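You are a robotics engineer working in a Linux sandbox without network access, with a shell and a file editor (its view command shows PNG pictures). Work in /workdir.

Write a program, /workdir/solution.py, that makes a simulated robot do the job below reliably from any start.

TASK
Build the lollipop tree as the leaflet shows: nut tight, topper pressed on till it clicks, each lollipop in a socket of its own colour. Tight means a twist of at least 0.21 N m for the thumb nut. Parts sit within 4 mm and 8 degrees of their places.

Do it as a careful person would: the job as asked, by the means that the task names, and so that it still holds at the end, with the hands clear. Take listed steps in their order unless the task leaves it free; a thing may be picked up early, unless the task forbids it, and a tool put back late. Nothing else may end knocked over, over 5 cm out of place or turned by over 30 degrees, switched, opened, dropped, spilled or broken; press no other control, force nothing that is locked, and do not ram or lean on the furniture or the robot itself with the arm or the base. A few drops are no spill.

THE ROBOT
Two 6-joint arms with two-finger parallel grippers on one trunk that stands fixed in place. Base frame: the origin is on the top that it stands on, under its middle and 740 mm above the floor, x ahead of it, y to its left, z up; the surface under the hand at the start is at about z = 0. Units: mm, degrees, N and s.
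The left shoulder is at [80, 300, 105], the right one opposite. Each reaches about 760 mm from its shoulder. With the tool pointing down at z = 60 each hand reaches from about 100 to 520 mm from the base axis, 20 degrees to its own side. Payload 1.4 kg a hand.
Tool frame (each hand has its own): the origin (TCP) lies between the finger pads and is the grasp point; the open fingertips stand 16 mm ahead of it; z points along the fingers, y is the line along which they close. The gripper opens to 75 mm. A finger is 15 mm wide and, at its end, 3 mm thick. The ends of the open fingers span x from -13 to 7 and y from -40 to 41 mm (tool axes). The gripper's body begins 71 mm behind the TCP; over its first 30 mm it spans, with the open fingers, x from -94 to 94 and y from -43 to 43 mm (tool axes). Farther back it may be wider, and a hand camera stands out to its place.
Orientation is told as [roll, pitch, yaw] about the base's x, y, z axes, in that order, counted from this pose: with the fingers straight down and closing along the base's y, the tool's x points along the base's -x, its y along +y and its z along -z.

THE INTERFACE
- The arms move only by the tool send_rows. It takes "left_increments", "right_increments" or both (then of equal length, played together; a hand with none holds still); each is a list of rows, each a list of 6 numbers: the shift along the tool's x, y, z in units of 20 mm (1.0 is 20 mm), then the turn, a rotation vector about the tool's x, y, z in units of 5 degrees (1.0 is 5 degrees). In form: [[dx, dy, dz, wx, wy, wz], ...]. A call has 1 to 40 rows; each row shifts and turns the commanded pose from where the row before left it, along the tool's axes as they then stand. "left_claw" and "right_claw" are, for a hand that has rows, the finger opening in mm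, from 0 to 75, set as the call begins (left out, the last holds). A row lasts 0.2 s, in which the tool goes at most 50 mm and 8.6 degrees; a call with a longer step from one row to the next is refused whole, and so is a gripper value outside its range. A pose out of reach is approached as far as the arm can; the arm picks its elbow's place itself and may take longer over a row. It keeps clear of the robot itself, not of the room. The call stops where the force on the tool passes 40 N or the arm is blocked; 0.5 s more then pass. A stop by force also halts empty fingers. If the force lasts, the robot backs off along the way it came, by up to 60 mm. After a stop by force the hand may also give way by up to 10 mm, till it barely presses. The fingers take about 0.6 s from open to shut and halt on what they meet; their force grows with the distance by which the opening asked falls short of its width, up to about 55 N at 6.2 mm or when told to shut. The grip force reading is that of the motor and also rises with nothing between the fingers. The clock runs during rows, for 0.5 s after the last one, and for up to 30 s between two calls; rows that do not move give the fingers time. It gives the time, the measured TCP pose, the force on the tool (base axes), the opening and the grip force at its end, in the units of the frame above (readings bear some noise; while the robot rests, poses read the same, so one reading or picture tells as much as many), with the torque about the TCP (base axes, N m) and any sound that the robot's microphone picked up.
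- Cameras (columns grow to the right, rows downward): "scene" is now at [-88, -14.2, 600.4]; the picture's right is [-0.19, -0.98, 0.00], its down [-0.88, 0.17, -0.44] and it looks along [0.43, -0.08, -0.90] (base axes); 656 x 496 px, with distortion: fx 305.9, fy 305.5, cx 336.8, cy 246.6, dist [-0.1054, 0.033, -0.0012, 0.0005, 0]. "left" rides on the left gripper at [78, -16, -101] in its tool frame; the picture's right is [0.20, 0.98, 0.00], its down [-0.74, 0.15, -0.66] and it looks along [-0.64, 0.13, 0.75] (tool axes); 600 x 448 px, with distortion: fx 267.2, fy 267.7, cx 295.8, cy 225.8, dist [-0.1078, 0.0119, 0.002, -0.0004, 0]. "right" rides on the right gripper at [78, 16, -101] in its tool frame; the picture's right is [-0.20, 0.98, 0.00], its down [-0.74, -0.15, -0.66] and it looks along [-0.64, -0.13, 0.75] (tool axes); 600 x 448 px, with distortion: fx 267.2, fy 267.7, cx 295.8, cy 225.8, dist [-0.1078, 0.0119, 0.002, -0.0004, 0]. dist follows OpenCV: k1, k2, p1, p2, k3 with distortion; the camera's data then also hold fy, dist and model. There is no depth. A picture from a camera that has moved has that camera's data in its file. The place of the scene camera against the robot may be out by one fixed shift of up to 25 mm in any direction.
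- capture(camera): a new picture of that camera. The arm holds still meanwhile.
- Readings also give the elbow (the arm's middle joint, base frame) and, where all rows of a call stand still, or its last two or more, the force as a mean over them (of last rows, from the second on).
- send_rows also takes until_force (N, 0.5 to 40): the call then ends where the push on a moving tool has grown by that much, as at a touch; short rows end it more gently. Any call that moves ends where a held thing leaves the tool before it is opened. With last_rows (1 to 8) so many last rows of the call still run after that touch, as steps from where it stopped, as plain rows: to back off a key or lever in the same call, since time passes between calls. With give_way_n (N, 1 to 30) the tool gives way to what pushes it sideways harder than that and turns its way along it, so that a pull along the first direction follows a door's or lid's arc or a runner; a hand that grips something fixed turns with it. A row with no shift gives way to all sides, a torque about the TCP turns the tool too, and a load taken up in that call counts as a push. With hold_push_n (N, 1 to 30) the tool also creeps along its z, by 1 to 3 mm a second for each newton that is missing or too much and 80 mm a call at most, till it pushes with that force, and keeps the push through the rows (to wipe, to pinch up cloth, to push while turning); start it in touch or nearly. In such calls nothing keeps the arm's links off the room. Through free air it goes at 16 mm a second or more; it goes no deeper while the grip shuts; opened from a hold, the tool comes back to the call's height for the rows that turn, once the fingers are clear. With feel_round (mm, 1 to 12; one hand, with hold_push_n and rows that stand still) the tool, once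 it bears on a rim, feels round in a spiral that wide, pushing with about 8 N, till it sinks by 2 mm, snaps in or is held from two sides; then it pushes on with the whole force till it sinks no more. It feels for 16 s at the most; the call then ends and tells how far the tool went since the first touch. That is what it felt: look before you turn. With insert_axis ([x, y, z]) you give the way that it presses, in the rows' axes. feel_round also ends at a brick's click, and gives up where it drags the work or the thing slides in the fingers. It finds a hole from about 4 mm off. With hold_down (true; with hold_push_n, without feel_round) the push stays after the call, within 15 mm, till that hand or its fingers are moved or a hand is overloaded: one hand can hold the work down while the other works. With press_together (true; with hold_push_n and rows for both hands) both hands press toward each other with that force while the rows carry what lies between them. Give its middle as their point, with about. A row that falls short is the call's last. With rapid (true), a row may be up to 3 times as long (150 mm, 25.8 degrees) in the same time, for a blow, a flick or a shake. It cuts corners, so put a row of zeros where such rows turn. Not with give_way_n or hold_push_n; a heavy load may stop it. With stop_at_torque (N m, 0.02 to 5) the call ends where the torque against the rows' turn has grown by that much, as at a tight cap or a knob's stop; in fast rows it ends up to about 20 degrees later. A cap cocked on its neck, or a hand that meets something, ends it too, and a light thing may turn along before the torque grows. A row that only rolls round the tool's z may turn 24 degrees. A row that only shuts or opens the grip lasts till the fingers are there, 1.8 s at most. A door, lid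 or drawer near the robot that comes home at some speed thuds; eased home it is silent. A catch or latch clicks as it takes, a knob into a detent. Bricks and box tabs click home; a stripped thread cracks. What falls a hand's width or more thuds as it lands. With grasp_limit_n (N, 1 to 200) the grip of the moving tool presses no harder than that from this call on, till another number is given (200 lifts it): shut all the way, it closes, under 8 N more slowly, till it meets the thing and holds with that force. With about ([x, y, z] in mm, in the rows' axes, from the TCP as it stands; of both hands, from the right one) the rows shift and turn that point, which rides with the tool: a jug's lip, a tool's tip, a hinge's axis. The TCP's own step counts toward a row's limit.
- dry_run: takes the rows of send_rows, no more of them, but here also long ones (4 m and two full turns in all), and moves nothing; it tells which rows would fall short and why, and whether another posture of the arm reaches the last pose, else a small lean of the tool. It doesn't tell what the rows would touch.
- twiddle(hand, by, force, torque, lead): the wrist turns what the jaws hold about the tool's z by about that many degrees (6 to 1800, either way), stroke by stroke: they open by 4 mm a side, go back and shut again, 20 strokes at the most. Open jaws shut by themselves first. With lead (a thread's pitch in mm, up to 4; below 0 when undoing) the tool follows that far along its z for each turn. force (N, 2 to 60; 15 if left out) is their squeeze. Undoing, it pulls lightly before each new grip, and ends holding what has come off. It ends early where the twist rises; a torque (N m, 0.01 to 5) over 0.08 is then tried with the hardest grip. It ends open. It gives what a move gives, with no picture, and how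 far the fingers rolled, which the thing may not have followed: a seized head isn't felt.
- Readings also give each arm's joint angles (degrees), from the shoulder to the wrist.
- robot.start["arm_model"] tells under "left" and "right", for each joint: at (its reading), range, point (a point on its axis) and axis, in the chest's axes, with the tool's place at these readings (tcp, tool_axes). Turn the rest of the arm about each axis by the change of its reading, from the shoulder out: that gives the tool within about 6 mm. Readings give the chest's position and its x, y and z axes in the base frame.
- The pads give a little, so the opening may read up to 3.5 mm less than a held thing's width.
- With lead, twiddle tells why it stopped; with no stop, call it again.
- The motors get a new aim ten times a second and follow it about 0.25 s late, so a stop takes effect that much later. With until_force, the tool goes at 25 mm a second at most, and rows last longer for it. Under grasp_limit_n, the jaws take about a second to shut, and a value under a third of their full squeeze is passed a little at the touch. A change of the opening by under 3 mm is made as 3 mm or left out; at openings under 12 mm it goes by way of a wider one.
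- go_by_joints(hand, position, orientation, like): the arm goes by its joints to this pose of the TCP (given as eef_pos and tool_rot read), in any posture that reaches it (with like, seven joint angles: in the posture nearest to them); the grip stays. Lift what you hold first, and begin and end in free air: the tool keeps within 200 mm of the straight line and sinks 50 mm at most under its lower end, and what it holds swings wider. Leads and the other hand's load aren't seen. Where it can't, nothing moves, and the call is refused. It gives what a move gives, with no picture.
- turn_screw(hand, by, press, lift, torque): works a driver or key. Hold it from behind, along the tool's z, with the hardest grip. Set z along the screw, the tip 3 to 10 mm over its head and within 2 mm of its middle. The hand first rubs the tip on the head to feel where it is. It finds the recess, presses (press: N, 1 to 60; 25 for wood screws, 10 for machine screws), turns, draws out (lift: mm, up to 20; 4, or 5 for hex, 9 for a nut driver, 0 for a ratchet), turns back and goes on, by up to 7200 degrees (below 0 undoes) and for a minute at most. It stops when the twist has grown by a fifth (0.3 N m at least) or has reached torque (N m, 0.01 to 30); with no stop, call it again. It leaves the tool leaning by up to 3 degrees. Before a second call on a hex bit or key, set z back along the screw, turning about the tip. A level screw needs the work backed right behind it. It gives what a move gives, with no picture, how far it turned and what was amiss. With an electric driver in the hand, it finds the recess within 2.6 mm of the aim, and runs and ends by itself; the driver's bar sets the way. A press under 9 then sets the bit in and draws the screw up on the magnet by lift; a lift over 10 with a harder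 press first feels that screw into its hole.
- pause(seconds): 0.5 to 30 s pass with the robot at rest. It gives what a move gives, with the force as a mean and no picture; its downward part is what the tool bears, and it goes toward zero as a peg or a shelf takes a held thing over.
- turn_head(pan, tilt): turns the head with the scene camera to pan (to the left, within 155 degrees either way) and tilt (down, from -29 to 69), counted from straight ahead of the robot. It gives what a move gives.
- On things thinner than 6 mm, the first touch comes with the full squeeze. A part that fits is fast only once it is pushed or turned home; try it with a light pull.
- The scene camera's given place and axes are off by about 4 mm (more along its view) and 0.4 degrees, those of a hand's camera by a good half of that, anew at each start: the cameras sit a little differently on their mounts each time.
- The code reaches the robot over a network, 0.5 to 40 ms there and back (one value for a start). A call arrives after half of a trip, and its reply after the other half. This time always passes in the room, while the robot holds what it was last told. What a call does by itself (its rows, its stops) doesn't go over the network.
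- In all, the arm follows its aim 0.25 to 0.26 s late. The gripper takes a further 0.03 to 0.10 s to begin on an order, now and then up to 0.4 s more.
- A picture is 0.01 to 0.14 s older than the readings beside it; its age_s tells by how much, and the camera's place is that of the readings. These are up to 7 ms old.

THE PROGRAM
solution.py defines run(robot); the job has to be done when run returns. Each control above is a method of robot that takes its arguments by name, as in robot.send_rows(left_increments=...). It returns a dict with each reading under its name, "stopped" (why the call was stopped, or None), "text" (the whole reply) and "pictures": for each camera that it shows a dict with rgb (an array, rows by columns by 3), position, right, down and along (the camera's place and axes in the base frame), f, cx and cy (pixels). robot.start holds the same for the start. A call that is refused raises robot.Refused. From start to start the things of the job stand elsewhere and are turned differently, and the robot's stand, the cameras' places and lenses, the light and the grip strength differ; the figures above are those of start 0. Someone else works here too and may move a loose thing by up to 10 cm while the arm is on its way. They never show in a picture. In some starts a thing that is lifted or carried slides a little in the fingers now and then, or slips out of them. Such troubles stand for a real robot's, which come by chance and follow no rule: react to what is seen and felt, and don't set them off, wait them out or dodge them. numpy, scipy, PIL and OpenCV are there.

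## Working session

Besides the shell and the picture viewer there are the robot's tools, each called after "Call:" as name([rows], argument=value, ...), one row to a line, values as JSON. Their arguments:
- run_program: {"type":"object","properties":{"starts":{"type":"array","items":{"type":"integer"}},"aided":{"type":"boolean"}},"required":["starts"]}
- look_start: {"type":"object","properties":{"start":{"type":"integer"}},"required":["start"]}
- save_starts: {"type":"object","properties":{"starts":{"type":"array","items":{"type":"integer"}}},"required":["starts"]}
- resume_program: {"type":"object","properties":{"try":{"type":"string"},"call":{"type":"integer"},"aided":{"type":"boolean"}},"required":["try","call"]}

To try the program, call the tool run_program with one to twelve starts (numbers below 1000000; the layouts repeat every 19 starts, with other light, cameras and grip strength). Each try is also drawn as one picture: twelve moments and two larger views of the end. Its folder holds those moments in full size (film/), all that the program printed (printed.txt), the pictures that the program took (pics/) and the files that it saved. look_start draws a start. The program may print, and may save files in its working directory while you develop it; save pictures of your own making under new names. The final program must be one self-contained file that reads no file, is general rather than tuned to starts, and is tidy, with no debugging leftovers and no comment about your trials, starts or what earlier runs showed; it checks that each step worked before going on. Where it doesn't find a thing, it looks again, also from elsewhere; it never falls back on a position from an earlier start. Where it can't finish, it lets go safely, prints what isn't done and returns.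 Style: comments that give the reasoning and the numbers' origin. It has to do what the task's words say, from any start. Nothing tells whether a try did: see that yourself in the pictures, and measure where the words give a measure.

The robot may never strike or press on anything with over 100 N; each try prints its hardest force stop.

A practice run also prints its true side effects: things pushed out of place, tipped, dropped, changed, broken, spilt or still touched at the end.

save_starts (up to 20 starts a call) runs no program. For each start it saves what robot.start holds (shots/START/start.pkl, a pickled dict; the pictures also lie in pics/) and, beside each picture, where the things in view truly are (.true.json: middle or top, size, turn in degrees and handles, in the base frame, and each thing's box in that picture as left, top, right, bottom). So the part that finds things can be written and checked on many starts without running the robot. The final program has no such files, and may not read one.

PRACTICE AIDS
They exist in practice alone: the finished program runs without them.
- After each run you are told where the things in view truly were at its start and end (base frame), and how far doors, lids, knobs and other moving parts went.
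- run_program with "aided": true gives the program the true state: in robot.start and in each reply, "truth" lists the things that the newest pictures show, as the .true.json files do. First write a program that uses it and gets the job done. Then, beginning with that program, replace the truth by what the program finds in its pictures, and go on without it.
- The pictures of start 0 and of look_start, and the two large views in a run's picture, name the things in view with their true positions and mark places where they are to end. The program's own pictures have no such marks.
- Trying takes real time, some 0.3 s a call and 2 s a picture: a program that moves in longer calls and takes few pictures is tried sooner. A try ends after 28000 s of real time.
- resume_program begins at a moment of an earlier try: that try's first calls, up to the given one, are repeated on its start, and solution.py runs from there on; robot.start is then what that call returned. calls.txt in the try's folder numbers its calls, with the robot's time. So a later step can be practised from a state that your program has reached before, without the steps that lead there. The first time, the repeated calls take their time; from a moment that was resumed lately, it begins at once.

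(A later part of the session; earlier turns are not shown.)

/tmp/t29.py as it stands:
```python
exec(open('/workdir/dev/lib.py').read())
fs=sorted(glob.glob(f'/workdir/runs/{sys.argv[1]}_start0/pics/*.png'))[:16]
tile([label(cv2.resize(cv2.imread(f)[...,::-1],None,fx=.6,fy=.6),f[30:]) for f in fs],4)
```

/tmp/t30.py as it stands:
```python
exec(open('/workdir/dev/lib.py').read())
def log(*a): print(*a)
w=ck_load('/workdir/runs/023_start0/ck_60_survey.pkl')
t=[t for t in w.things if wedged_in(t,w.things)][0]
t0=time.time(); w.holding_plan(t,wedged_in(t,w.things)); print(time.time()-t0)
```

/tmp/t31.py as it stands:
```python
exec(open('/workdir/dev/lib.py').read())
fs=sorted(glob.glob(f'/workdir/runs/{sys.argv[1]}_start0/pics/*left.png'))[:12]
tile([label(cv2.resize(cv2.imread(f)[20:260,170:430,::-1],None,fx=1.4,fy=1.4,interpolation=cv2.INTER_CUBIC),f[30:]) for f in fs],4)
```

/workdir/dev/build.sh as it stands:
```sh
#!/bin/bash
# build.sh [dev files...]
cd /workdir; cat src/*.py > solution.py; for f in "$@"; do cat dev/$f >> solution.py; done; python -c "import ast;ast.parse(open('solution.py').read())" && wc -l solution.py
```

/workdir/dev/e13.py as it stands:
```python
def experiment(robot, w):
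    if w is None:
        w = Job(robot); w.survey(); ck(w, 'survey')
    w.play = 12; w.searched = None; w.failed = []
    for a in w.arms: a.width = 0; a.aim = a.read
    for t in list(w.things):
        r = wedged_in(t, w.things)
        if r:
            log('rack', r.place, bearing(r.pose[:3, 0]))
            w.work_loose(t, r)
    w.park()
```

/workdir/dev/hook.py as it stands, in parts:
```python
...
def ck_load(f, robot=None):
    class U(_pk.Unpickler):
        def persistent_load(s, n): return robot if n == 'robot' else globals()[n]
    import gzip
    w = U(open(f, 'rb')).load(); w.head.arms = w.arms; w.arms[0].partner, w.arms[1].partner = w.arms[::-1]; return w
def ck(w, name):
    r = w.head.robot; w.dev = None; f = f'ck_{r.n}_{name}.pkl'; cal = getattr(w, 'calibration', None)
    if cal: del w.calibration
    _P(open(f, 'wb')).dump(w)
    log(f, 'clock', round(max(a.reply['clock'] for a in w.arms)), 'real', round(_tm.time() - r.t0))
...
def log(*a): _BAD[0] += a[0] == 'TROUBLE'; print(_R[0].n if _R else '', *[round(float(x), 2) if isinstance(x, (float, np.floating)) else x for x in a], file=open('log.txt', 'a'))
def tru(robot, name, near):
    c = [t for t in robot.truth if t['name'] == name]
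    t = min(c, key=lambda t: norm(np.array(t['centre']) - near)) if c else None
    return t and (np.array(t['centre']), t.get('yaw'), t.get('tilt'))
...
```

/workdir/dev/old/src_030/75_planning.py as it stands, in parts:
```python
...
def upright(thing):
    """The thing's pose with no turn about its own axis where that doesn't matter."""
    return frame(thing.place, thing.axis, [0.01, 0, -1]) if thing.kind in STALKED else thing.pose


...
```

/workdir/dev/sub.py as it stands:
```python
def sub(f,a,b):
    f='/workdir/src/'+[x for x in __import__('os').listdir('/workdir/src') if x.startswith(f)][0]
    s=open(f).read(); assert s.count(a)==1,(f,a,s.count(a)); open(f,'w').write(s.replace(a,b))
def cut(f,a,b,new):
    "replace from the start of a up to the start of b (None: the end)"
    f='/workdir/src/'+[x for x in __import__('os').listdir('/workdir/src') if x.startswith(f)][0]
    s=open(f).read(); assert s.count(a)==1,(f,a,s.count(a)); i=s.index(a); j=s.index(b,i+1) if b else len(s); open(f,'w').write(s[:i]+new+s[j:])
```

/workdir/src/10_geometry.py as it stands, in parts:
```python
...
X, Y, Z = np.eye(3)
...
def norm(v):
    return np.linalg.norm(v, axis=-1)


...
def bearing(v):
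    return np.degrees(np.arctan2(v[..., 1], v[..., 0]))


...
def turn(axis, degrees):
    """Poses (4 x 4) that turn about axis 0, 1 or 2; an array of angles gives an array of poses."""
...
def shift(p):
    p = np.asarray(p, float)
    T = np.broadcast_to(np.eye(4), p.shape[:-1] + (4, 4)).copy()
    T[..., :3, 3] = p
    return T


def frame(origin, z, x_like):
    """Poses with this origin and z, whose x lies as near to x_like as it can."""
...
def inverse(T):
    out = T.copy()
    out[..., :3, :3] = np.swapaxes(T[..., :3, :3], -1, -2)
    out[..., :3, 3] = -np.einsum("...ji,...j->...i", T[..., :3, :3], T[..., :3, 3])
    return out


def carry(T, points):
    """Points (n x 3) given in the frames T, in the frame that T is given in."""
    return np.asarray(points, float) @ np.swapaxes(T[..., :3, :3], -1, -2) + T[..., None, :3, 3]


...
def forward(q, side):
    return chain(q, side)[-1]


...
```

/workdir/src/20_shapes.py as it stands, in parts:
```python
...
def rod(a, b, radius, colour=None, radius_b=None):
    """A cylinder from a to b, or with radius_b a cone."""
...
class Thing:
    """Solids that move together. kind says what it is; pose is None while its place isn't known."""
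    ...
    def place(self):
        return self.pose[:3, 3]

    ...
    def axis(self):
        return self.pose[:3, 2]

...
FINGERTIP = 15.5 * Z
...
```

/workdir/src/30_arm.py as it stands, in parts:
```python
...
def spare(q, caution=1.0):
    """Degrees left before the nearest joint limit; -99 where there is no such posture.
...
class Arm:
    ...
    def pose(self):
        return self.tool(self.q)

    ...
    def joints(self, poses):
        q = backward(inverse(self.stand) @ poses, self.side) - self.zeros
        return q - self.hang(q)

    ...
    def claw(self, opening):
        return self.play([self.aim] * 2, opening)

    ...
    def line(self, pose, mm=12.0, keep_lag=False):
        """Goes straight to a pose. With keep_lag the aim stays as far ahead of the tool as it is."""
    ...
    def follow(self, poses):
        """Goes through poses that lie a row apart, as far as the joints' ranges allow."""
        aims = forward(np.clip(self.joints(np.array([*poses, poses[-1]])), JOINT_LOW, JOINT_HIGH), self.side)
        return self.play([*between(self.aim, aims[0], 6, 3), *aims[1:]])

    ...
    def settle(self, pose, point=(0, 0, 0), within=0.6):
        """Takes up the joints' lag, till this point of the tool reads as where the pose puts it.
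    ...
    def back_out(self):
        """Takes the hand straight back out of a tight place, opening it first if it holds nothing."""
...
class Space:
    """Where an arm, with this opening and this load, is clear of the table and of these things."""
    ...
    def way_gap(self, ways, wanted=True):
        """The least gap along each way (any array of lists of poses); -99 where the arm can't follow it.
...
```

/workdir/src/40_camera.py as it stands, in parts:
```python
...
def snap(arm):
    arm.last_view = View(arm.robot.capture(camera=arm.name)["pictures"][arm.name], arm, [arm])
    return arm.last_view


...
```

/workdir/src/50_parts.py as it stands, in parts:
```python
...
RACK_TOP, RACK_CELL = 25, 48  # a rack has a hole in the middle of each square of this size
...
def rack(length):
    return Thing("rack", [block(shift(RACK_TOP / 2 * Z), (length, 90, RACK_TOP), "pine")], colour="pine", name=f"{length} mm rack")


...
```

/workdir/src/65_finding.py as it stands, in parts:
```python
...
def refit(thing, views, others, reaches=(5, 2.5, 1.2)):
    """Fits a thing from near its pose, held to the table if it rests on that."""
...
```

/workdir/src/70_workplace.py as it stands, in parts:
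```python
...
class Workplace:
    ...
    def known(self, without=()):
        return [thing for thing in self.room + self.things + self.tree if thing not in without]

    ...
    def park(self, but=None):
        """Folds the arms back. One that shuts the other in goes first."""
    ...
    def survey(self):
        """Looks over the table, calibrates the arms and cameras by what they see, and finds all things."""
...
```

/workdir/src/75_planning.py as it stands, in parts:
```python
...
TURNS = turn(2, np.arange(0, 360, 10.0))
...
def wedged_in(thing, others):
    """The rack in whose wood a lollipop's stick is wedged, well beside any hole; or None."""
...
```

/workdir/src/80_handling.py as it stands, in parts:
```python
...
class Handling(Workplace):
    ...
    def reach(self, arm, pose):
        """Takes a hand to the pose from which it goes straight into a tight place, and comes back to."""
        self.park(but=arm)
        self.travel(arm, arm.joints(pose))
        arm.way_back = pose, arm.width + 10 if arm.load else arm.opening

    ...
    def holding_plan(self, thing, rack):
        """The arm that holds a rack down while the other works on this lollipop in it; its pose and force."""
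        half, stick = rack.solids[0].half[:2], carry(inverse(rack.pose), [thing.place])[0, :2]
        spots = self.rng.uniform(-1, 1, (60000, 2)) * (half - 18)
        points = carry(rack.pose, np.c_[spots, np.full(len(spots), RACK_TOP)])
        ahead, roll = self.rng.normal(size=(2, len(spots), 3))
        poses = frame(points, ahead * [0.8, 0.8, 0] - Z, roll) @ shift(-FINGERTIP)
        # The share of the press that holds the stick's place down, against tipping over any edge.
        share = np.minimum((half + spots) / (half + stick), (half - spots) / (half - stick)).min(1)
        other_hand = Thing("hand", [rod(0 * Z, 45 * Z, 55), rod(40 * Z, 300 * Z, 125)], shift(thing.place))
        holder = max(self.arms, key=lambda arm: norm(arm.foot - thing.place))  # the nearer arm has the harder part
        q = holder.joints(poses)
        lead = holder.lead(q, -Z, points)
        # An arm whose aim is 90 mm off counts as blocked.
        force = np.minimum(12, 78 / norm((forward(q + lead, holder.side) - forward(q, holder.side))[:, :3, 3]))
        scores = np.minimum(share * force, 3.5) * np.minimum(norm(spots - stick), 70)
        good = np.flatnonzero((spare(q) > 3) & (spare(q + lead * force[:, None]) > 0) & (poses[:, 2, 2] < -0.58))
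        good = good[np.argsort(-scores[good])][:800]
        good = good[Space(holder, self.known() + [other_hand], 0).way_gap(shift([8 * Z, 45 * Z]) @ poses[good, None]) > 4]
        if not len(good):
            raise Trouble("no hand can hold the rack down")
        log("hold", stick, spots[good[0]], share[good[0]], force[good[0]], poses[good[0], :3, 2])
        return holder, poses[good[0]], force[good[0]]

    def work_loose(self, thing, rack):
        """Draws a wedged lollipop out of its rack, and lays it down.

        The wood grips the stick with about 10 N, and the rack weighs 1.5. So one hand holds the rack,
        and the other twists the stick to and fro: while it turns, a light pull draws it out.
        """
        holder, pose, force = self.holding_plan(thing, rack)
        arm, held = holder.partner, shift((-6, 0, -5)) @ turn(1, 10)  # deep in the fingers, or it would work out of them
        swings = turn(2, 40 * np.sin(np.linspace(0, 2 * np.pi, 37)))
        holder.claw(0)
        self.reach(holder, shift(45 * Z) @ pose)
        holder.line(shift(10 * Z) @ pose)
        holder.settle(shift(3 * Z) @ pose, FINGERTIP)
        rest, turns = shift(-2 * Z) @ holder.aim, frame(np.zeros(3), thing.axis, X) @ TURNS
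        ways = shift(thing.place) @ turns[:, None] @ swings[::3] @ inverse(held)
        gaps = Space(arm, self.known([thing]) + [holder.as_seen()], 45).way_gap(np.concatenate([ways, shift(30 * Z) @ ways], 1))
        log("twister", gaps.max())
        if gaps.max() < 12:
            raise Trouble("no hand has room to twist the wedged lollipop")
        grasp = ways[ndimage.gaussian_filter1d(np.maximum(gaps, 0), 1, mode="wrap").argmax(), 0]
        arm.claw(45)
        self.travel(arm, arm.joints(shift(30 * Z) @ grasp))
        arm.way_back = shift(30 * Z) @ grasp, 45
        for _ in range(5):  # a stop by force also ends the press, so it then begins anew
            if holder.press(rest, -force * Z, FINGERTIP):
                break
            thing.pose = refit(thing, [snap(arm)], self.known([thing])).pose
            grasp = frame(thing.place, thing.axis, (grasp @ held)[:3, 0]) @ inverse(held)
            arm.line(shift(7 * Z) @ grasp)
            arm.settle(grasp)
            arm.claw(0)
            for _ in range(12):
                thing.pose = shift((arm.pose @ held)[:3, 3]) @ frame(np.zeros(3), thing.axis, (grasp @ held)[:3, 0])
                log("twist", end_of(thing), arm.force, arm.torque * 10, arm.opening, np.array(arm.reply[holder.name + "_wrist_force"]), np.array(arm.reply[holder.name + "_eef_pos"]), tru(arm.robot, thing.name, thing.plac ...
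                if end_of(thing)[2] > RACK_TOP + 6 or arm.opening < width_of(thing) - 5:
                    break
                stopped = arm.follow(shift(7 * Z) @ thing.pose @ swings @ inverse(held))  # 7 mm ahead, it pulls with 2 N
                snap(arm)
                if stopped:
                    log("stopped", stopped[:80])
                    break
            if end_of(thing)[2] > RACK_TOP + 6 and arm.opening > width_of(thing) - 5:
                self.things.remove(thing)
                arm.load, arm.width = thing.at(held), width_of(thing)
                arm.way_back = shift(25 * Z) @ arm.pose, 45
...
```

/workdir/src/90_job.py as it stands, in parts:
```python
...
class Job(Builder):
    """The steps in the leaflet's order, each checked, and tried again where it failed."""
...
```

```bash
cd /workdir; cat > /tmp/t33.py <<'EOF'
exec(open('/workdir/dev/lib.py').read())
w=self=ck_load('/workdir/runs/023_start0/ck_60_survey.pkl')
thing=[t for t in w.things if wedged_in(t,w.things)][0]; rack=wedged_in(thing,w.things)
half, stick = rack.solids[0].half[:2], carry(inverse(rack.pose), [thing.place])[0, :2]
spots = self.rng.uniform(-1, 1, (60000, 2)) * (half - 18)
points = carry(rack.pose, np.c_[spots, np.full(len(spots), RACK_TOP)])
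ahead, roll = self.rng.normal(size=(2, len(spots), 3))
poses = frame(points, ahead * [0.8, 0.8, 0] - Z, roll) @ shift(-FINGERTIP)
share = np.minimum((half + spots) / (half + stick), (half - spots) / (half - stick)).min(1)
other_hand = Thing("hand", [rod(0 * Z, 45 * Z, 55), rod(40 * Z, 300 * Z, 125)], shift(thing.place))
holder = w.arms[1]
q = holder.joints(poses)
lead = holder.lead(q, -Z, points)
force = np.minimum(12, 78 / norm((forward(q + lead, holder.side) - forward(q, holder.side))[:, :3, 3]))
scores = np.minimum(share * force, 3.5) * np.minimum(norm(spots - stick), 70)
good = np.flatnonzero((spare(q) > 3) & (spare(q + lead * force[:, None]) > 0) & (poses[:, 2, 2] < -0.58))
good = good[np.argsort(-scores[good])]; print(len(good))
g1=Space(holder, self.known(), 0).way_gap(shift([8 * Z, 45 * Z]) @ poses[good, None]); print((g1>4).sum())
for name,oh in (('125/45',other_hand),('110',Thing("hand", [rod(0 * Z, 55 * Z, 45), rod(50 * Z, 300 * Z, 110)], shift(thing.place)))):
  for up in (8,20,45):
    g2=Space(holder, [oh], 0).way_gap(shift([up * Z]) @ poses[good, None]); ok=np.flatnonzero((g1>4)&(g2>4)); print(name,up,len(ok),ok[:5],scores[good[ok[:3]]],spots[good[ok[:3]]].ravel())
print(scores[good[:3]],spots[good[:3]])
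EOF
python /tmp/t33.py
```

```text
3175
1611
125/45 8 11 [ 803 1754 2450 2543 2655] [182.91 141.52 115.35] [-36.29 -21.78 -29.94 -24.6  -45.59 -16.6 ]
125/45 20 9 [ 803 1754 2450 2655 2775] [182.91 141.52 115.35] [-36.29 -21.78 -29.94 -24.6  -45.59 -16.6 ]
125/45 45 2 [2655 2775] [106.54  99.31] [-49.32 -22.05 -49.24 -26.75]
110 8 152 [ 59 108 165 172 204] [237.77 228.79 222.01] [-25.92  -3.96 -20.35  -7.55 -18.87 -12.32]
110 20 75 [172 204 280 292 331] [221.63 217.24 210.6 ] [-31.93 -19.73 -32.6  -10.19 -31.54 -22.  ]
110 45 50 [399 523 701 752 803] [203.46 196.88 187.69] [-29.62 -19.02 -34.97 -12.97 -30.02 -16.55]
[245. 245. 245.] [[-29.39 -12.31]
 [-22.87 -18.27]
 [-25.27 -14.84]]
```

```bash
cd /workdir; python - <<'EOF'
exec(open('/workdir/dev/sub.py').read())
sub('80','[rod(0 * Z, 45 * Z, 55), rod(40 * Z, 300 * Z, 125)]','[rod(0 * Z, 55 * Z, 45), rod(50 * Z, 300 * Z, 112)]')
sub('80','''        good = good[np.argsort(-scores[good])][:800]
        good = good[Space(holder, self.known() + [other_hand], 0).way_gap(shift([8 * Z, 45 * Z]) @ poses[good, None]) > 4]
''','''        good = good[np.argsort(-scores[good])][:3000]
        good = good[Space(holder, [other_hand], 0).way_gap(shift([8 * Z]) @ poses[good, None]) > 4]
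        good = good[Space(holder, self.known(), 0).way_gap(shift([8 * Z, 45 * Z]) @ poses[good, None]) > 4]
''')
EOF
python /tmp/t30.py; dev/build.sh hook.py e13.py
```

```text
hold [35.32 26.72] [-20.35  -7.55] 0.48130979010652664 7.562410068367562 [-0.01  0.76 -0.65]
0.6881639957427979
2818 solution.py
```

Call:
resume_program(try="023_start0", call=60, aided=true)

```text
start 0: the program ran to its end; ended at 231 s after 79 calls; force stops 1, the hardest at 40 N; side effects: none; picture: runs/037_start0/film.png
truly, at the start (base frame, mm): short sleeve middle [485.0, 202.0, 11.0], turned -13.0 degrees; long sleeve middle [312.0, 422.0, 23.0], turned -7.0 degrees; large tier middle [325.0, 115.0, 15.0], turned -89.0 degrees; small tier middle [324.0, -253.0, 15.0], turned 13.0 degrees; red lollipop middle [141.0, -32.0, 9.0], turned 76.0 degrees; yellow lollipop middle [273.0, -493.0, 9.0], turned 78.0 degrees; red lollipop middle [259.0, -555.0, 9.0], turned 91.0 degrees; yellow lollipop middle [348.0, 326.0, 51.0], turned 108.0 degrees; red lollipop middle [180.0, -387.0, 9.0], turned 151.0 degrees; yellow lollipop middle [453.0, -32.0, 9.0], turned -5.0 degrees; red lollipop middle [167.0, 216.0, 9.0], turned -56.0 degrees; yellow lollipop middle [495.0, 290.0, 9.0], turned 19.0 degrees; green lollipop middle [130.0, -134.0, 9.0], turned -158.0 degrees; purple lollipop middle [82.0, 62.0, 9.0], turned 15.0 degrees; orange lollipop middle [112.0, -498.0, 9.0], turned -120.0 degrees; green lollipop middle [424.0, 395.0, 9.0], turned -146.0 degrees
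truly, at the end (base frame, mm): short sleeve middle [485.0, 202.0, 11.0], turned -13.0 degrees; long sleeve middle [312.0, 422.0, 23.0], turned -7.0 degrees; large tier middle [325.0, 119.0, 15.0], turned -91.0 degrees; small tier middle [324.0, -253.0, 15.0], turned 13.0 degrees; red lollipop middle [141.0, -32.0, 9.0], turned 76.0 degrees; yellow lollipop middle [273.0, -493.0, 9.0], turned 78.0 degrees; red lollipop middle [259.0, -555.0, 9.0], turned 91.0 degrees; yellow lollipop middle [332.0, 321.0, 26.0], turned 73.0 degrees; red lollipop middle [180.0, -387.0, 9.0], turned 151.0 degrees; red lollipop middle [167.0, 216.0, 9.0], turned -56.0 degrees; yellow lollipop middle [495.0, 290.0, 9.0], turned 19.0 degrees; green lollipop middle [130.0, -134.0, 9.0], turned -158.0 degrees; purple lollipop middle [82.0, 62.0, 9.0], turned 15.0 degrees; orange lollipop middle [112.0, -498.0, 9.0], turned -120.0 degrees; green lollipop middle [424.0, 395.0, 9.0], turned -146.0 degrees; orange lollipop middle [405.0, -561.0, 9.0], turned 41.0 degrees
Traceback (most recent call last):
  File "solution.py", line 2795, in run
    try: experiment(robot, _resume(robot))
         ~~~~~~~~~~^^^^^^^^^^^^^^^^^^^^^^^
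  File "solution.py", line 2817, in experiment
    w.work_loose(t, r)
    ~~~~~~~~~~~~^^^^^^
  File "solution.py", line 2209, in work_loose
    raise Trouble("the wedged lollipop doesn't come out of its rack")
<run_path>.Trouble: the wedged lollipop doesn't come out of its rack
```

```bash
cd /workdir; cat runs/037_start0/log.txt | cut -c1-300; cat runs/037_start0/printed.txt; python /tmp/t29.py 037
```

```text
60 rack [310.4 299.5   0.2] 5.49
60 hold [35.3 26.7] [-20.3  -7.6] 0.48 7.56 [-0.   0.8 -0.6]
66 twister 25.0
76 twist [342.6 332.6   5.9] [ 0.2  1.3 27.8] [1.  6.4 2.1] 25.2 [0.4 2.9 7.5] [295.9 275.5  43.1] (array([348., 331.,  51.]), 113.0, 2)
78 twist [345.1 332.1   7.4] [ -0.8  -2.9 -20. ] [ 2.4  3.  -2.7] 24.9 [ 0.3 -3.8 11.4] [295.7 276.5  45. ] (array([345., 324.,  52.]), 125.0, 20)
80 twist [343.3 331.3   6.9] [-0.6 -0.9 -0.3] [-2.2 -1.9 -1. ] 25.2 [0.5 1.  7.3] [297.2 276.5  43.3] (array([344., 325.,  51.]), 101.0, 16)
82 twist [331.1 332.8   9.7] [-0.9  2.5  1.3] [-4.1  1.5 -0.7] 23.7 [ 2.6 -1.7  9.7] [311.  272.8  44.9] (array([323., 329.,  57.]), 100.0, 44)
84 stopped stopped in row 6 (left hand): the held thing left the tool; the commanded pose i
95 twist [334.8 326.4   8.5] [0.7 2.8 1.7] [-2.   0.5 -1.5] 24.9 [ 3.2 -0.8  8. ] [309.8 271.6  41.6] (array([319., 332.,  45.]), 101.0, 41)
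97 stopped stopped in row 6 (left hand): the held thing left the tool; the commanded pose i
105 twist [334.8 322.4   4.5] [-0.6  0.2 -0.6] [ 0.1 -0.5 -0.5] 24.3 [ 3.5 -1.1  7.5] [308.9 271.3  41.5] (array([320., 331.,  44.]), 100.0, 46)
107 stopped stopped in row 5 (right hand): the force on the tool passed its limit at 40 N (t
118 twist [336. 312.  -1.] [-0.4  2.1  0.9] [-2.7  1.  -1.2] 24.9 [ 0.6 -0.6  7.9] [298.7 274.4  43. ] (array([319., 329.,  45.]), 97.0, 42)
120 stopped stopped in row 22 (left hand): the held thing left the tool; the commanded pose 
131 twist [333.3 308.5  -1.3] [-0.1  0.4  0.2] [0.3 0.  0. ] 0.0 [-0.3  0.2  9.1] [296.3 273.8  42.7] (array([330., 319.,  26.]), 73.0, 66)
139 rack [311.7 301.7   0.1] -12.54
Traceback (most recent call last):
  File "solution.py", line 2795, in run
    try: experiment(robot, _resume(robot))
         ~~~~~~~~~~^^^^^^^^^^^^^^^^^^^^^^^
  File "solution.py", line 2817, in experiment
    w.work_loose(t, r)
    ~~~~~~~~~~~~^^^^^^
  File "solution.py", line 2209, in work_loose
    raise Trouble("the wedged lollipop doesn't come out of its rack")
<run_path>.Trouble: the wedged lollipop doesn't come out of its rack
```

View /tmp/a.png

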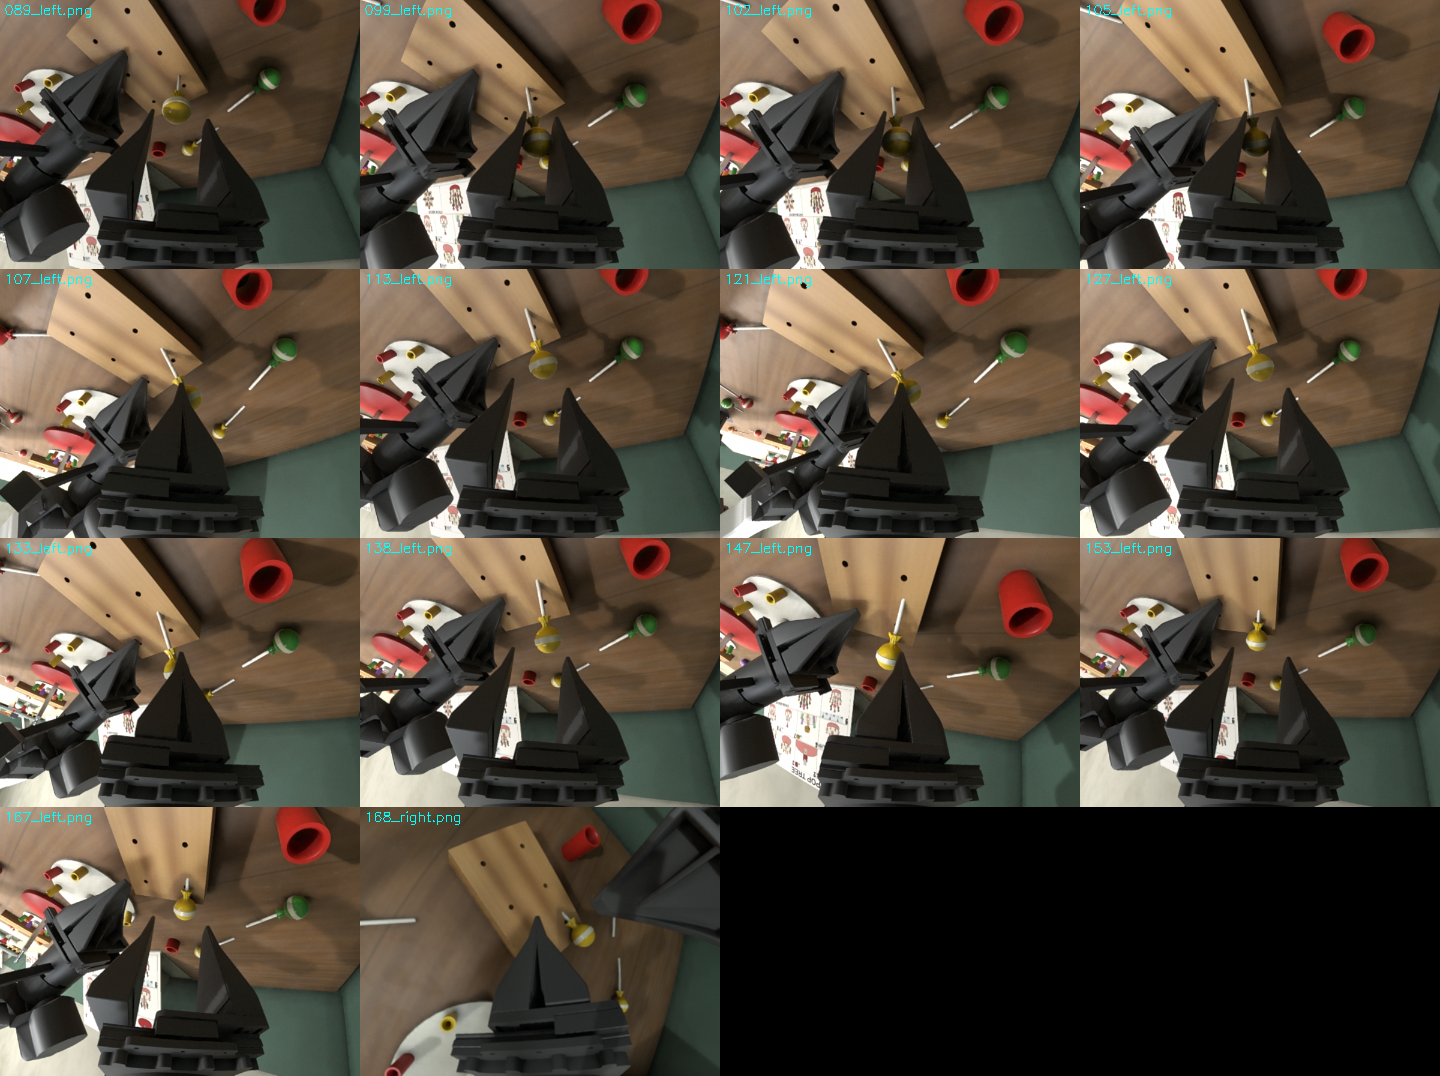

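```bash
cd /workdir; python - <<'EOF'
exec(open('/workdir/dev/sub.py').read())
sub('80','turn(2, 40 * np.sin(np.linspace(0, 2 * np.pi, 37)))','turn(2, 30 * np.sin(np.linspace(0, 2 * np.pi, 29)))')
sub('80','''rest, turns = shift(-2 * Z) @ holder.aim, frame(np.zeros(3), thing.axis, X) @ TURNS
        ways = shift(thing.place) @ turns[:, None] @ swings[::3] @ inverse(held)''','''rest = shift(-2 * Z) @ holder.aim
        # The fingers close along the rack's length: that way the stick tips easily, and they keep it upright.
        turns = frame(thing.place, thing.axis, rack.pose[:3, 1]) @ turn(2, [0, 180, 10, -10, 170, 190, 20, -20, 160, 200])
        ways = turns[:, None] @ swings[::7] @ inverse(held)''')
sub('80','''        log("twister", gaps.max())''','''        log("twister", gaps)''')
sub('80','''ways[ndimage.gaussian_filter1d(np.maximum(gaps, 0), 1, mode="wrap").argmax(), 0]''','''ways[(gaps >= 12).argmax(), 0]''')
sub('80','''shift(7 * Z) @ thing.pose @ swings @ inverse(held))  # 7 mm ahead, it pulls with 2 N''','''shift(10 * Z) @ thing.pose @ swings @ inverse(held))  # 10 mm ahead, it pulls with 4 N''')
sub('80','for _ in range(5):  # a stop','for _ in range(3):  # a stop')
EOF
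dev/build.sh hook.py e13.py
```

```text
2820 solution.py
```

Call:
resume_program(try="023_start0", call=60, aided=true)

```text
start 0: the program ran to its end; ended at 183 s after 41 calls; force stops 1, the hardest at 40 N; side effects: lt pop is still touched; picture: runs/038_start0/film.png
truly, at the start (base frame, mm): short sleeve middle [485.0, 202.0, 11.0], turned -13.0 degrees; long sleeve middle [312.0, 422.0, 23.0], turned -7.0 degrees; large tier middle [325.0, 115.0, 15.0], turned -89.0 degrees; small tier middle [324.0, -253.0, 15.0], turned 13.0 degrees; red lollipop middle [141.0, -32.0, 9.0], turned 76.0 degrees; yellow lollipop middle [273.0, -493.0, 9.0], turned 78.0 degrees; red lollipop middle [259.0, -555.0, 9.0], turned 91.0 degrees; yellow lollipop middle [348.0, 326.0, 51.0], turned 108.0 degrees; red lollipop middle [180.0, -387.0, 9.0], turned 151.0 degrees; yellow lollipop middle [453.0, -32.0, 9.0], turned -5.0 degrees; red lollipop middle [167.0, 216.0, 9.0], turned -56.0 degrees; yellow lollipop middle [495.0, 290.0, 9.0], turned 19.0 degrees; green lollipop middle [130.0, -134.0, 9.0], turned -158.0 degrees; purple lollipop middle [82.0, 62.0, 9.0], turned 15.0 degrees; orange lollipop middle [112.0, -498.0, 9.0], turned -120.0 degrees; green lollipop middle [424.0, 395.0, 9.0], turned -146.0 degrees
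truly, at the end (base frame, mm): long sleeve middle [312.0, 422.0, 23.0], turned -7.0 degrees; large tier middle [325.0, 115.0, 15.0], turned -90.0 degrees; small tier middle [324.0, -253.0, 15.0], turned 13.0 degrees; red lollipop middle [141.0, -32.0, 9.0], turned 76.0 degrees; yellow lollipop middle [273.0, -493.0, 9.0], turned 78.0 degrees; red lollipop middle [259.0, -555.0, 9.0], turned 91.0 degrees; yellow lollipop middle [351.0, 328.0, 96.0], turned 123.0 degrees; red lollipop middle [180.0, -387.0, 9.0], turned 151.0 degrees; yellow lollipop middle [453.0, -32.0, 9.0], turned -5.0 degrees; red lollipop middle [167.0, 216.0, 9.0], turned -56.0 degrees; yellow lollipop middle [495.0, 290.0, 9.0], turned 19.0 degrees; green lollipop middle [130.0, -134.0, 9.0], turned -158.0 degrees; purple lollipop middle [82.0, 62.0, 9.0], turned 15.0 degrees; orange lollipop middle [112.0, -498.0, 9.0], turned -120.0 degrees; green lollipop middle [424.0, 395.0, 9.0], turned -146.0 degrees; orange lollipop middle [405.0, -561.0, 9.0], turned 41.0 degrees
bot, _resume(robot))
         ~~~~~~~~~~^^^^^^^^^^^^^^^^^^^^^^^
  File "solution.py", line 2819, in experiment
    w.work_loose(t, r)
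    ~~~~~~~~~~~~^^^^^^
  File "solution.py", line 2213, in work_loose
    self.lay_down(arm, *self.free_spots(arm.held, None))
    ~~~~~~~~~~~~~^^^^^^^^^^^^^^^^^^^^^^^^^^^^^^^^^^^^^^^
  File "solution.py", line 2101, in lay_down
    raise Trouble(f"there is no room to lay the {thing.name} down")
<run_path>.Trouble: there is no room to lay the yellow lollipop down
```

```bash
cd /workdir; cat runs/038_start0/log.txt | cut -c1-300; tail -1 runs/038_start0/printed.txt; python /tmp/t29.py 038
```

```text
60 rack [310.4 299.5   0.2] 5.49
60 hold [35.3 26.7] [-20.3  -7.6] 0.48 7.56 [-0.   0.8 -0.6]
67 twister [-99.  -99.  -99.   23.4 -99.    5.2 -99.   25.  -99.    6.7]
77 twist [340.3 329.4   5.3] [-1.5  0.2  0.1] [-0.3 -0.1 -1.8] 24.6 [-0.1 -1.5  8.1] [292.9 274.   43. ] (array([347., 324.,  51.]), 110.0, 0)
79 twist [341.  328.4  13.7] [ -0.6   0.2 -13.6] [-4.7 -0.4  0. ] 25.2 [0.  1.3 8.8] [297.  273.3  42.4] (array([346., 329.,  56.]), 109.0, 6)
81 stopped stopped in row 31 (left hand): the force on the tool passed its limit at 40 N (t
92 twist [346.2 332.9  13.4] [-1.2  0.4  0.5] [-0.1  0.   0.1] 25.2 [-1.3 -0.5  7.7] [296.4 273.6  41.8] (array([353., 326.,  51.]), 122.0, 6)
94 twist [345.7 332.4  22.9] [-0.7  0.3 -1.2] [-0.3 -0.5  0.3] 25.2 [-2.1 -1.1  7.5] [296.5 273.7  41.8] (array([352., 326.,  61.]), 123.0, 6)
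96 twist [345.1 333.8  33.8] [-1.   0.6 -0.3] [ 0.2 -0.3  0.5] 25.2 [-0.9 -0.7  7.5] [296.8 274.   41.6] (array([352., 328.,  72.]), 123.0, 6)
101 rack [302.5 299.1   0.2] -4.85
101 held 0.28 [-0.3  0.2 -0.6] [12.  66.1  5.1] 25.2
```

View /tmp/a.png

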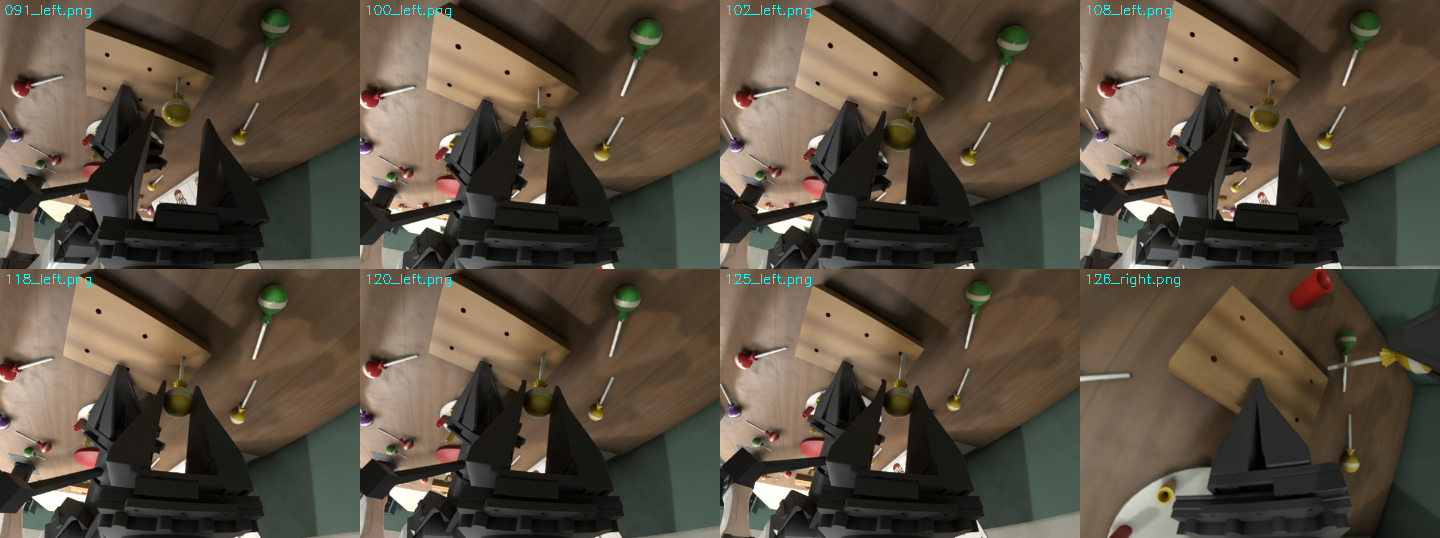

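```bash
cd /workdir; cat > dev/e14.py <<'EOF'
def experiment(robot, w):
    if w is None:
        w = Job(robot); w.survey(); ck(w, 'survey')
    w.play = 12; w.searched = None; w.failed = []
    for a in w.arms: a.width = 0; a.aim = a.read
    thing = [t for t in w.things if wedged_in(t, w.things)][0]; rack = wedged_in(thing, w.things); self = w
    arm = w.arms[0]; held = shift((-6, 0, -5)) @ turn(1, 10)
    swings = turn(2, 30 * np.sin(np.linspace(0, 2 * np.pi, 29)))
    turns = frame(thing.place, thing.axis, rack.pose[:3, 1]) @ turn(2, [0, 180, 10, -10, 170, 190, 20, -20, 160, 200])
    ways = turns[:, None] @ swings[::7] @ inverse(held)
    gaps = Space(arm, self.known([thing]), 45).way_gap(np.concatenate([ways, shift(30 * Z) @ ways], 1))
    grasp = ways[(gaps >= 12).argmax(), 0]; log(gaps)
    arm.claw(45); w.reach(arm, shift(40 * Z) @ grasp)
    def look():
        v = snap(arm); f = refit(rack, [v], [thing], (12, 6, 3, 1.5)); rack.pose = f.pose; f2 = refit(thing, [v], [rack]); thing.pose = f2.pose
        entry = carry(inverse(rack.pose), [thing.place + thing.axis * (RACK_TOP - thing.place[2]) / thing.axis[2]])[0]
        off = (entry[:2] + rack.solids[0].half[0] * X[:2]) % RACK_CELL - RACK_CELL / 2
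        log('look', f.quality, rack.place, bearing(rack.pose[:3, 0]), f2.quality, off, thing.axis * 57, tru(robot, thing.name, thing.place))
        return off
    for k in range(4):
        off = look()
        if norm(off) < 4: break
        grasp = frame(thing.place, thing.axis, (grasp @ held)[:3, 0]) @ inverse(held)
        arm.way_back = shift(40 * Z) @ grasp, 45
        arm.line(shift(7 * Z) @ grasp); arm.settle(grasp); arm.claw(0)
        start = arm.pose @ held; way = -rack.pose[:3, 0] * np.sign(off[0])
        for j in range(4):
            stopped = arm.follow(shift(-5 * Z + way * (6 + 6 * j)) @ start @ swings @ inverse(held)); snap(arm)
            log('twist', stopped and stopped[:70], (arm.pose @ held - start)[:3, 3], arm.force, arm.torque * 10, arm.opening, tru(robot, thing.name, thing.place))
            if stopped or (arm.pose @ held - start)[:3, 3] @ way > abs(off[0]) + 3: break
        arm.back_out()
    look()
    w.park()
EOF
dev/build.sh hook.py e14.py
```

```text
2842 solution.py
```

Call:
resume_program(try="023_start0", call=60, aided=true)

```text
start 0: the program ran to its end; ended at 110 s after 0 calls; force stops 0; side effects: none; picture: runs/039_start0/film.png
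truly, at the start (base frame, mm): short sleeve middle [485.0, 202.0, 11.0], turned -13.0 degrees; long sleeve middle [312.0, 422.0, 23.0], turned -7.0 degrees; large tier middle [325.0, 115.0, 15.0], turned -89.0 degrees; small tier middle [324.0, -253.0, 15.0], turned 13.0 degrees; red lollipop middle [141.0, -32.0, 9.0], turned 76.0 degrees; yellow lollipop middle [273.0, -493.0, 9.0], turned 78.0 degrees; red lollipop middle [259.0, -555.0, 9.0], turned 91.0 degrees; yellow lollipop middle [348.0, 326.0, 51.0], turned 108.0 degrees; red lollipop middle [180.0, -387.0, 9.0], turned 151.0 degrees; yellow lollipop middle [453.0, -32.0, 9.0], turned -5.0 degrees; red lollipop middle [167.0, 216.0, 9.0], turned -56.0 degrees; yellow lollipop middle [495.0, 290.0, 9.0], turned 19.0 degrees; green lollipop middle [130.0, -134.0, 9.0], turned -158.0 degrees; purple lollipop middle [82.0, 62.0, 9.0], turned 15.0 degrees; orange lollipop middle [112.0, -498.0, 9.0], turned -120.0 degrees; green lollipop middle [424.0, 395.0, 9.0], turned -146.0 degrees
truly, at the end (base frame, mm): short sleeve middle [485.0, 202.0, 11.0], turned -13.0 degrees; long sleeve middle [312.0, 422.0, 23.0], turned -7.0 degrees; large tier middle [325.0, 115.0, 15.0], turned -89.0 degrees; small tier middle [324.0, -253.0, 15.0], turned 13.0 degrees; red lollipop middle [141.0, -32.0, 9.0], turned 76.0 degrees; yellow lollipop middle [273.0, -493.0, 9.0], turned 78.0 degrees; red lollipop middle [259.0, -555.0, 9.0], turned 91.0 degrees; yellow lollipop middle [348.0, 326.0, 51.0], turned 108.0 degrees; red lollipop middle [180.0, -387.0, 9.0], turned 151.0 degrees; yellow lollipop middle [453.0, -32.0, 9.0], turned -5.0 degrees; red lollipop middle [167.0, 216.0, 9.0], turned -56.0 degrees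; yellow lollipop middle [495.0, 290.0, 9.0], turned 19.0 degrees; green lollipop middle [130.0, -134.0, 9.0], turned -158.0 degrees; purple lollipop middle [82.0, 62.0, 9.0], turned 15.0 degrees; orange lollipop middle [112.0, -498.0, 9.0], turned -120.0 degrees; green lollipop middle [424.0, 395.0, 9.0], turned -146.0 degrees
elf.play([self.aim] * 2, opening)
           ~~~~~~~~~^^^^^^^^^^^^^^^^^^^^^^^^^
  File "solution.py", line 472, in play
    self.note(self.robot.send_rows(**call))
              ~~~~~~~~~~~~~~~~~~~~^^^^^^^^
  File "solution.py", line 2772, in call
    if _tm.time() - s.t0 > _CAP[0] or _BAD[0] > _CAP[1]: raise KeyboardInterrupt('dev cap')
                                      ^^^^^^^^^^^^^^^^^
ValueError: The truth value of an array with more than one element is ambiguous. Use a.any() or a.all()
```

```bash
cd /workdir; cat runs/039_start0/log.txt | cut -c1-300; tail -1 runs/039_start0/printed.txt; python /tmp/t31.py 039
```

```text
60 [-99.  -99.  -99.   23.4 -99.   25.  -99.   25.  -99.   25. ]
Traceback (most recent call last):
  File "/tmp/t31.py", line 3, in <module>
    tile([label(cv2.resize(cv2.imread(f)[20:260,170:430,::-1],None,fx=1.4,fy=1.4,interpolation=cv2.INTER_CUBIC),f[30:]) for f in fs],4)
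    ~~~~^^^^^^^^^^^^^^^^^^^^^^^^^^^^^^^^^^^^^^^^^^^^^^^^^^^^^^^^^^^^^^^^^^^^^^^^^^^^^^^^^^^^^^^^^^^^^^^^^^^^^^^^^^^^^^^^^^^^^^^^^^^^^^^
  File "<string>", line 43, in tile
  File "<string>", line 41, in save
ValueError: max() iterable argument is empty
```

View /tmp/a.png

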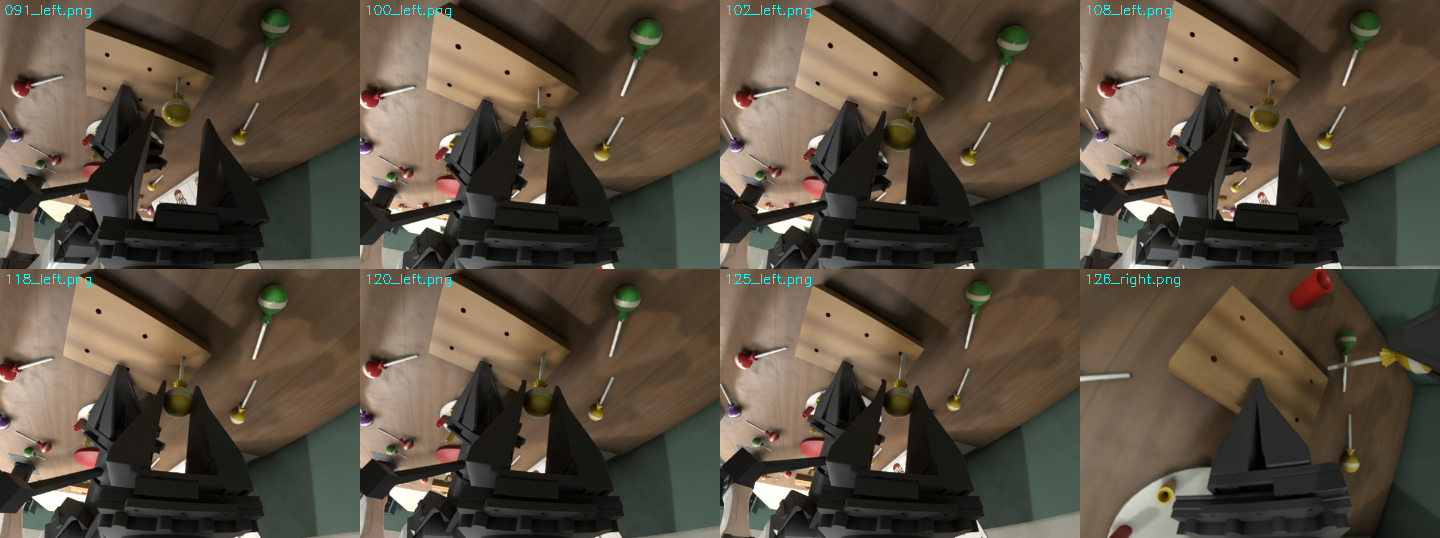

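```bash
cd /workdir; sed -i "s/log(gaps)/log('gaps', gaps)/" dev/e14.py; dev/build.sh hook.py e14.py
```

```text
2842 solution.py
```

Call:
resume_program(try="023_start0", call=60, aided=true)

```text
start 0: the program ran to its end; ended at 222 s after 58 calls; force stops 2, the hardest at 40 N; side effects: none; picture: runs/040_start0/film.png
truly, at the start (base frame, mm): short sleeve middle [485.0, 202.0, 11.0], turned -13.0 degrees; long sleeve middle [312.0, 422.0, 23.0], turned -7.0 degrees; large tier middle [325.0, 115.0, 15.0], turned -89.0 degrees; small tier middle [324.0, -253.0, 15.0], turned 13.0 degrees; red lollipop middle [141.0, -32.0, 9.0], turned 76.0 degrees; yellow lollipop middle [273.0, -493.0, 9.0], turned 78.0 degrees; red lollipop middle [259.0, -555.0, 9.0], turned 91.0 degrees; yellow lollipop middle [348.0, 326.0, 51.0], turned 108.0 degrees; red lollipop middle [180.0, -387.0, 9.0], turned 151.0 degrees; yellow lollipop middle [453.0, -32.0, 9.0], turned -5.0 degrees; red lollipop middle [167.0, 216.0, 9.0], turned -56.0 degrees; yellow lollipop middle [495.0, 290.0, 9.0], turned 19.0 degrees; green lollipop middle [130.0, -134.0, 9.0], turned -158.0 degrees; purple lollipop middle [82.0, 62.0, 9.0], turned 15.0 degrees; orange lollipop middle [112.0, -498.0, 9.0], turned -120.0 degrees; green lollipop middle [424.0, 395.0, 9.0], turned -146.0 degrees
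truly, at the end (base frame, mm): short sleeve middle [485.0, 202.0, 11.0], turned -13.0 degrees; long sleeve middle [312.0, 422.0, 23.0], turned -7.0 degrees; large tier middle [325.0, 115.0, 15.0], turned -89.0 degrees; small tier middle [324.0, -253.0, 15.0], turned 13.0 degrees; red lollipop middle [141.0, -32.0, 9.0], turned 76.0 degrees; yellow lollipop middle [273.0, -493.0, 9.0], turned 78.0 degrees; red lollipop middle [259.0, -555.0, 9.0], turned 91.0 degrees; yellow lollipop middle [315.0, 359.0, 51.0], turned 147.0 degrees; red lollipop middle [180.0, -387.0, 9.0], turned 151.0 degrees; yellow lollipop middle [453.0, -32.0, 9.0], turned -5.0 degrees; red lollipop middle [167.0, 216.0, 9.0], turned -56.0 degrees; yellow lollipop middle [495.0, 290.0, 9.0], turned 19.0 degrees; green lollipop middle [130.0, -134.0, 9.0], turned -158.0 degrees; purple lollipop middle [82.0, 62.0, 9.0], turned 15.0 degrees; orange lollipop middle [112.0, -498.0, 9.0], turned -120.0 degrees; green lollipop middle [424.0, 395.0, 9.0], turned -146.0 degrees
```

```bash
cd /workdir; cat runs/040_start0/log.txt | cut -c1-300; tail -1 runs/040_start0/printed.txt; python /tmp/t31.py 040
```

```text
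60 gaps [-99.  -99.  -99.   23.4 -99.   25.  -99.   25.  -99.   25. ]
63 look 0.57 [310.1 300.2  -0. ] 5.53 0.52 [-13.9   2.7] [ -1.5   1.3 -57. ] (array([348., 326.,  51.]), 108.0, 0)
70 twist stopped in row 23 (left hand): the force on the tool passed its limit  [ 6.5  1.6 -5.1] [ 0.2  1.7 -0.5] [-1.5  1.4 -1.3] 24.0 (array([360., 329.,  52.]), 150.0, 1)
74 look 0.07 [320.8 305.7   0. ] -0.38 0.06 [19.9  2.7] [ -1.6   1.3 -57. ] (array([356., 327.,  51.]), 149.0, 1)
81 twist None [-8.8  3.5 -6. ] [-1.3  1.   0.4] [-1.3 -2.1  0.2] 23.4 (array([339., 336.,  55.]), 146.0, 2)
83 twist None [-13.2   3.2  -5.2] [-0.1  0.7 -0.3] [-0.4  4.5 -2.6] 23.1 (array([334., 338.,  60.]), 146.0, 6)
85 twist None [-20.3   3.6  -4.5] [-1.4  1.5  2.4] [-2.6 -1.9 -1.1] 22.5 (array([326., 341.,  65.]), 148.0, 10)
87 twist None [-25.7   2.7  -4.6] [-0.6 -0.3 -0.1] [ 0.8 -2.8  0.7] 21.9 (array([320., 342.,  67.]), 147.0, 12)
91 look 0.06 [324.7 303.8   0. ] -4.26 0.0 [14.1  5.6] [ -1.6   1.3 -57. ] (array([314., 359.,  52.]), 137.0, 2)
96 twist None [-6.3 -0.2 -7. ] [-0.8  0.3  0.6] [ 0.   0.1 -0.1] 0.0 (array([315., 359.,  51.]), 137.0, 1)
98 twist None [-13.5  -0.2  -7.9] [ 0.3 -0.3 -1.1] [-0.1  0.   0.4] 0.0 (array([315., 360.,  51.]), 138.0, 1)
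100 twist None [-18.9   1.1  -7.9] [-1.3  1.   0.2] [-0.3 -0.4  0.1] 0.0 (array([314., 359.,  51.]), 133.0, 2)
104 look 0.08 [329.1 303.7  -0. ] -8.48 0.0 [7.5 6. ] [ -1.6   1.3 -57. ] (array([314., 359.,  51.]), 137.0, 2)
111 twist None [-7.6  0.4 -5.6] [-1.   0.8 -0.6] [0.3 0.  0.1] 0.0 (array([314., 359.,  51.]), 138.0, 1)
113 twist None [-13.9   0.9  -5.1] [-0.4  0.8  0.2] [0.3 0.2 0.2] 0.0 (array([314., 359.,  51.]), 146.0, 1)
117 look 0.06 [333.3 304.9  -0. ] -11.27 0.0 [2.1 4.4] [ -1.6   1.3 -57. ] (array([314., 359.,  51.]), 137.0, 1)
```

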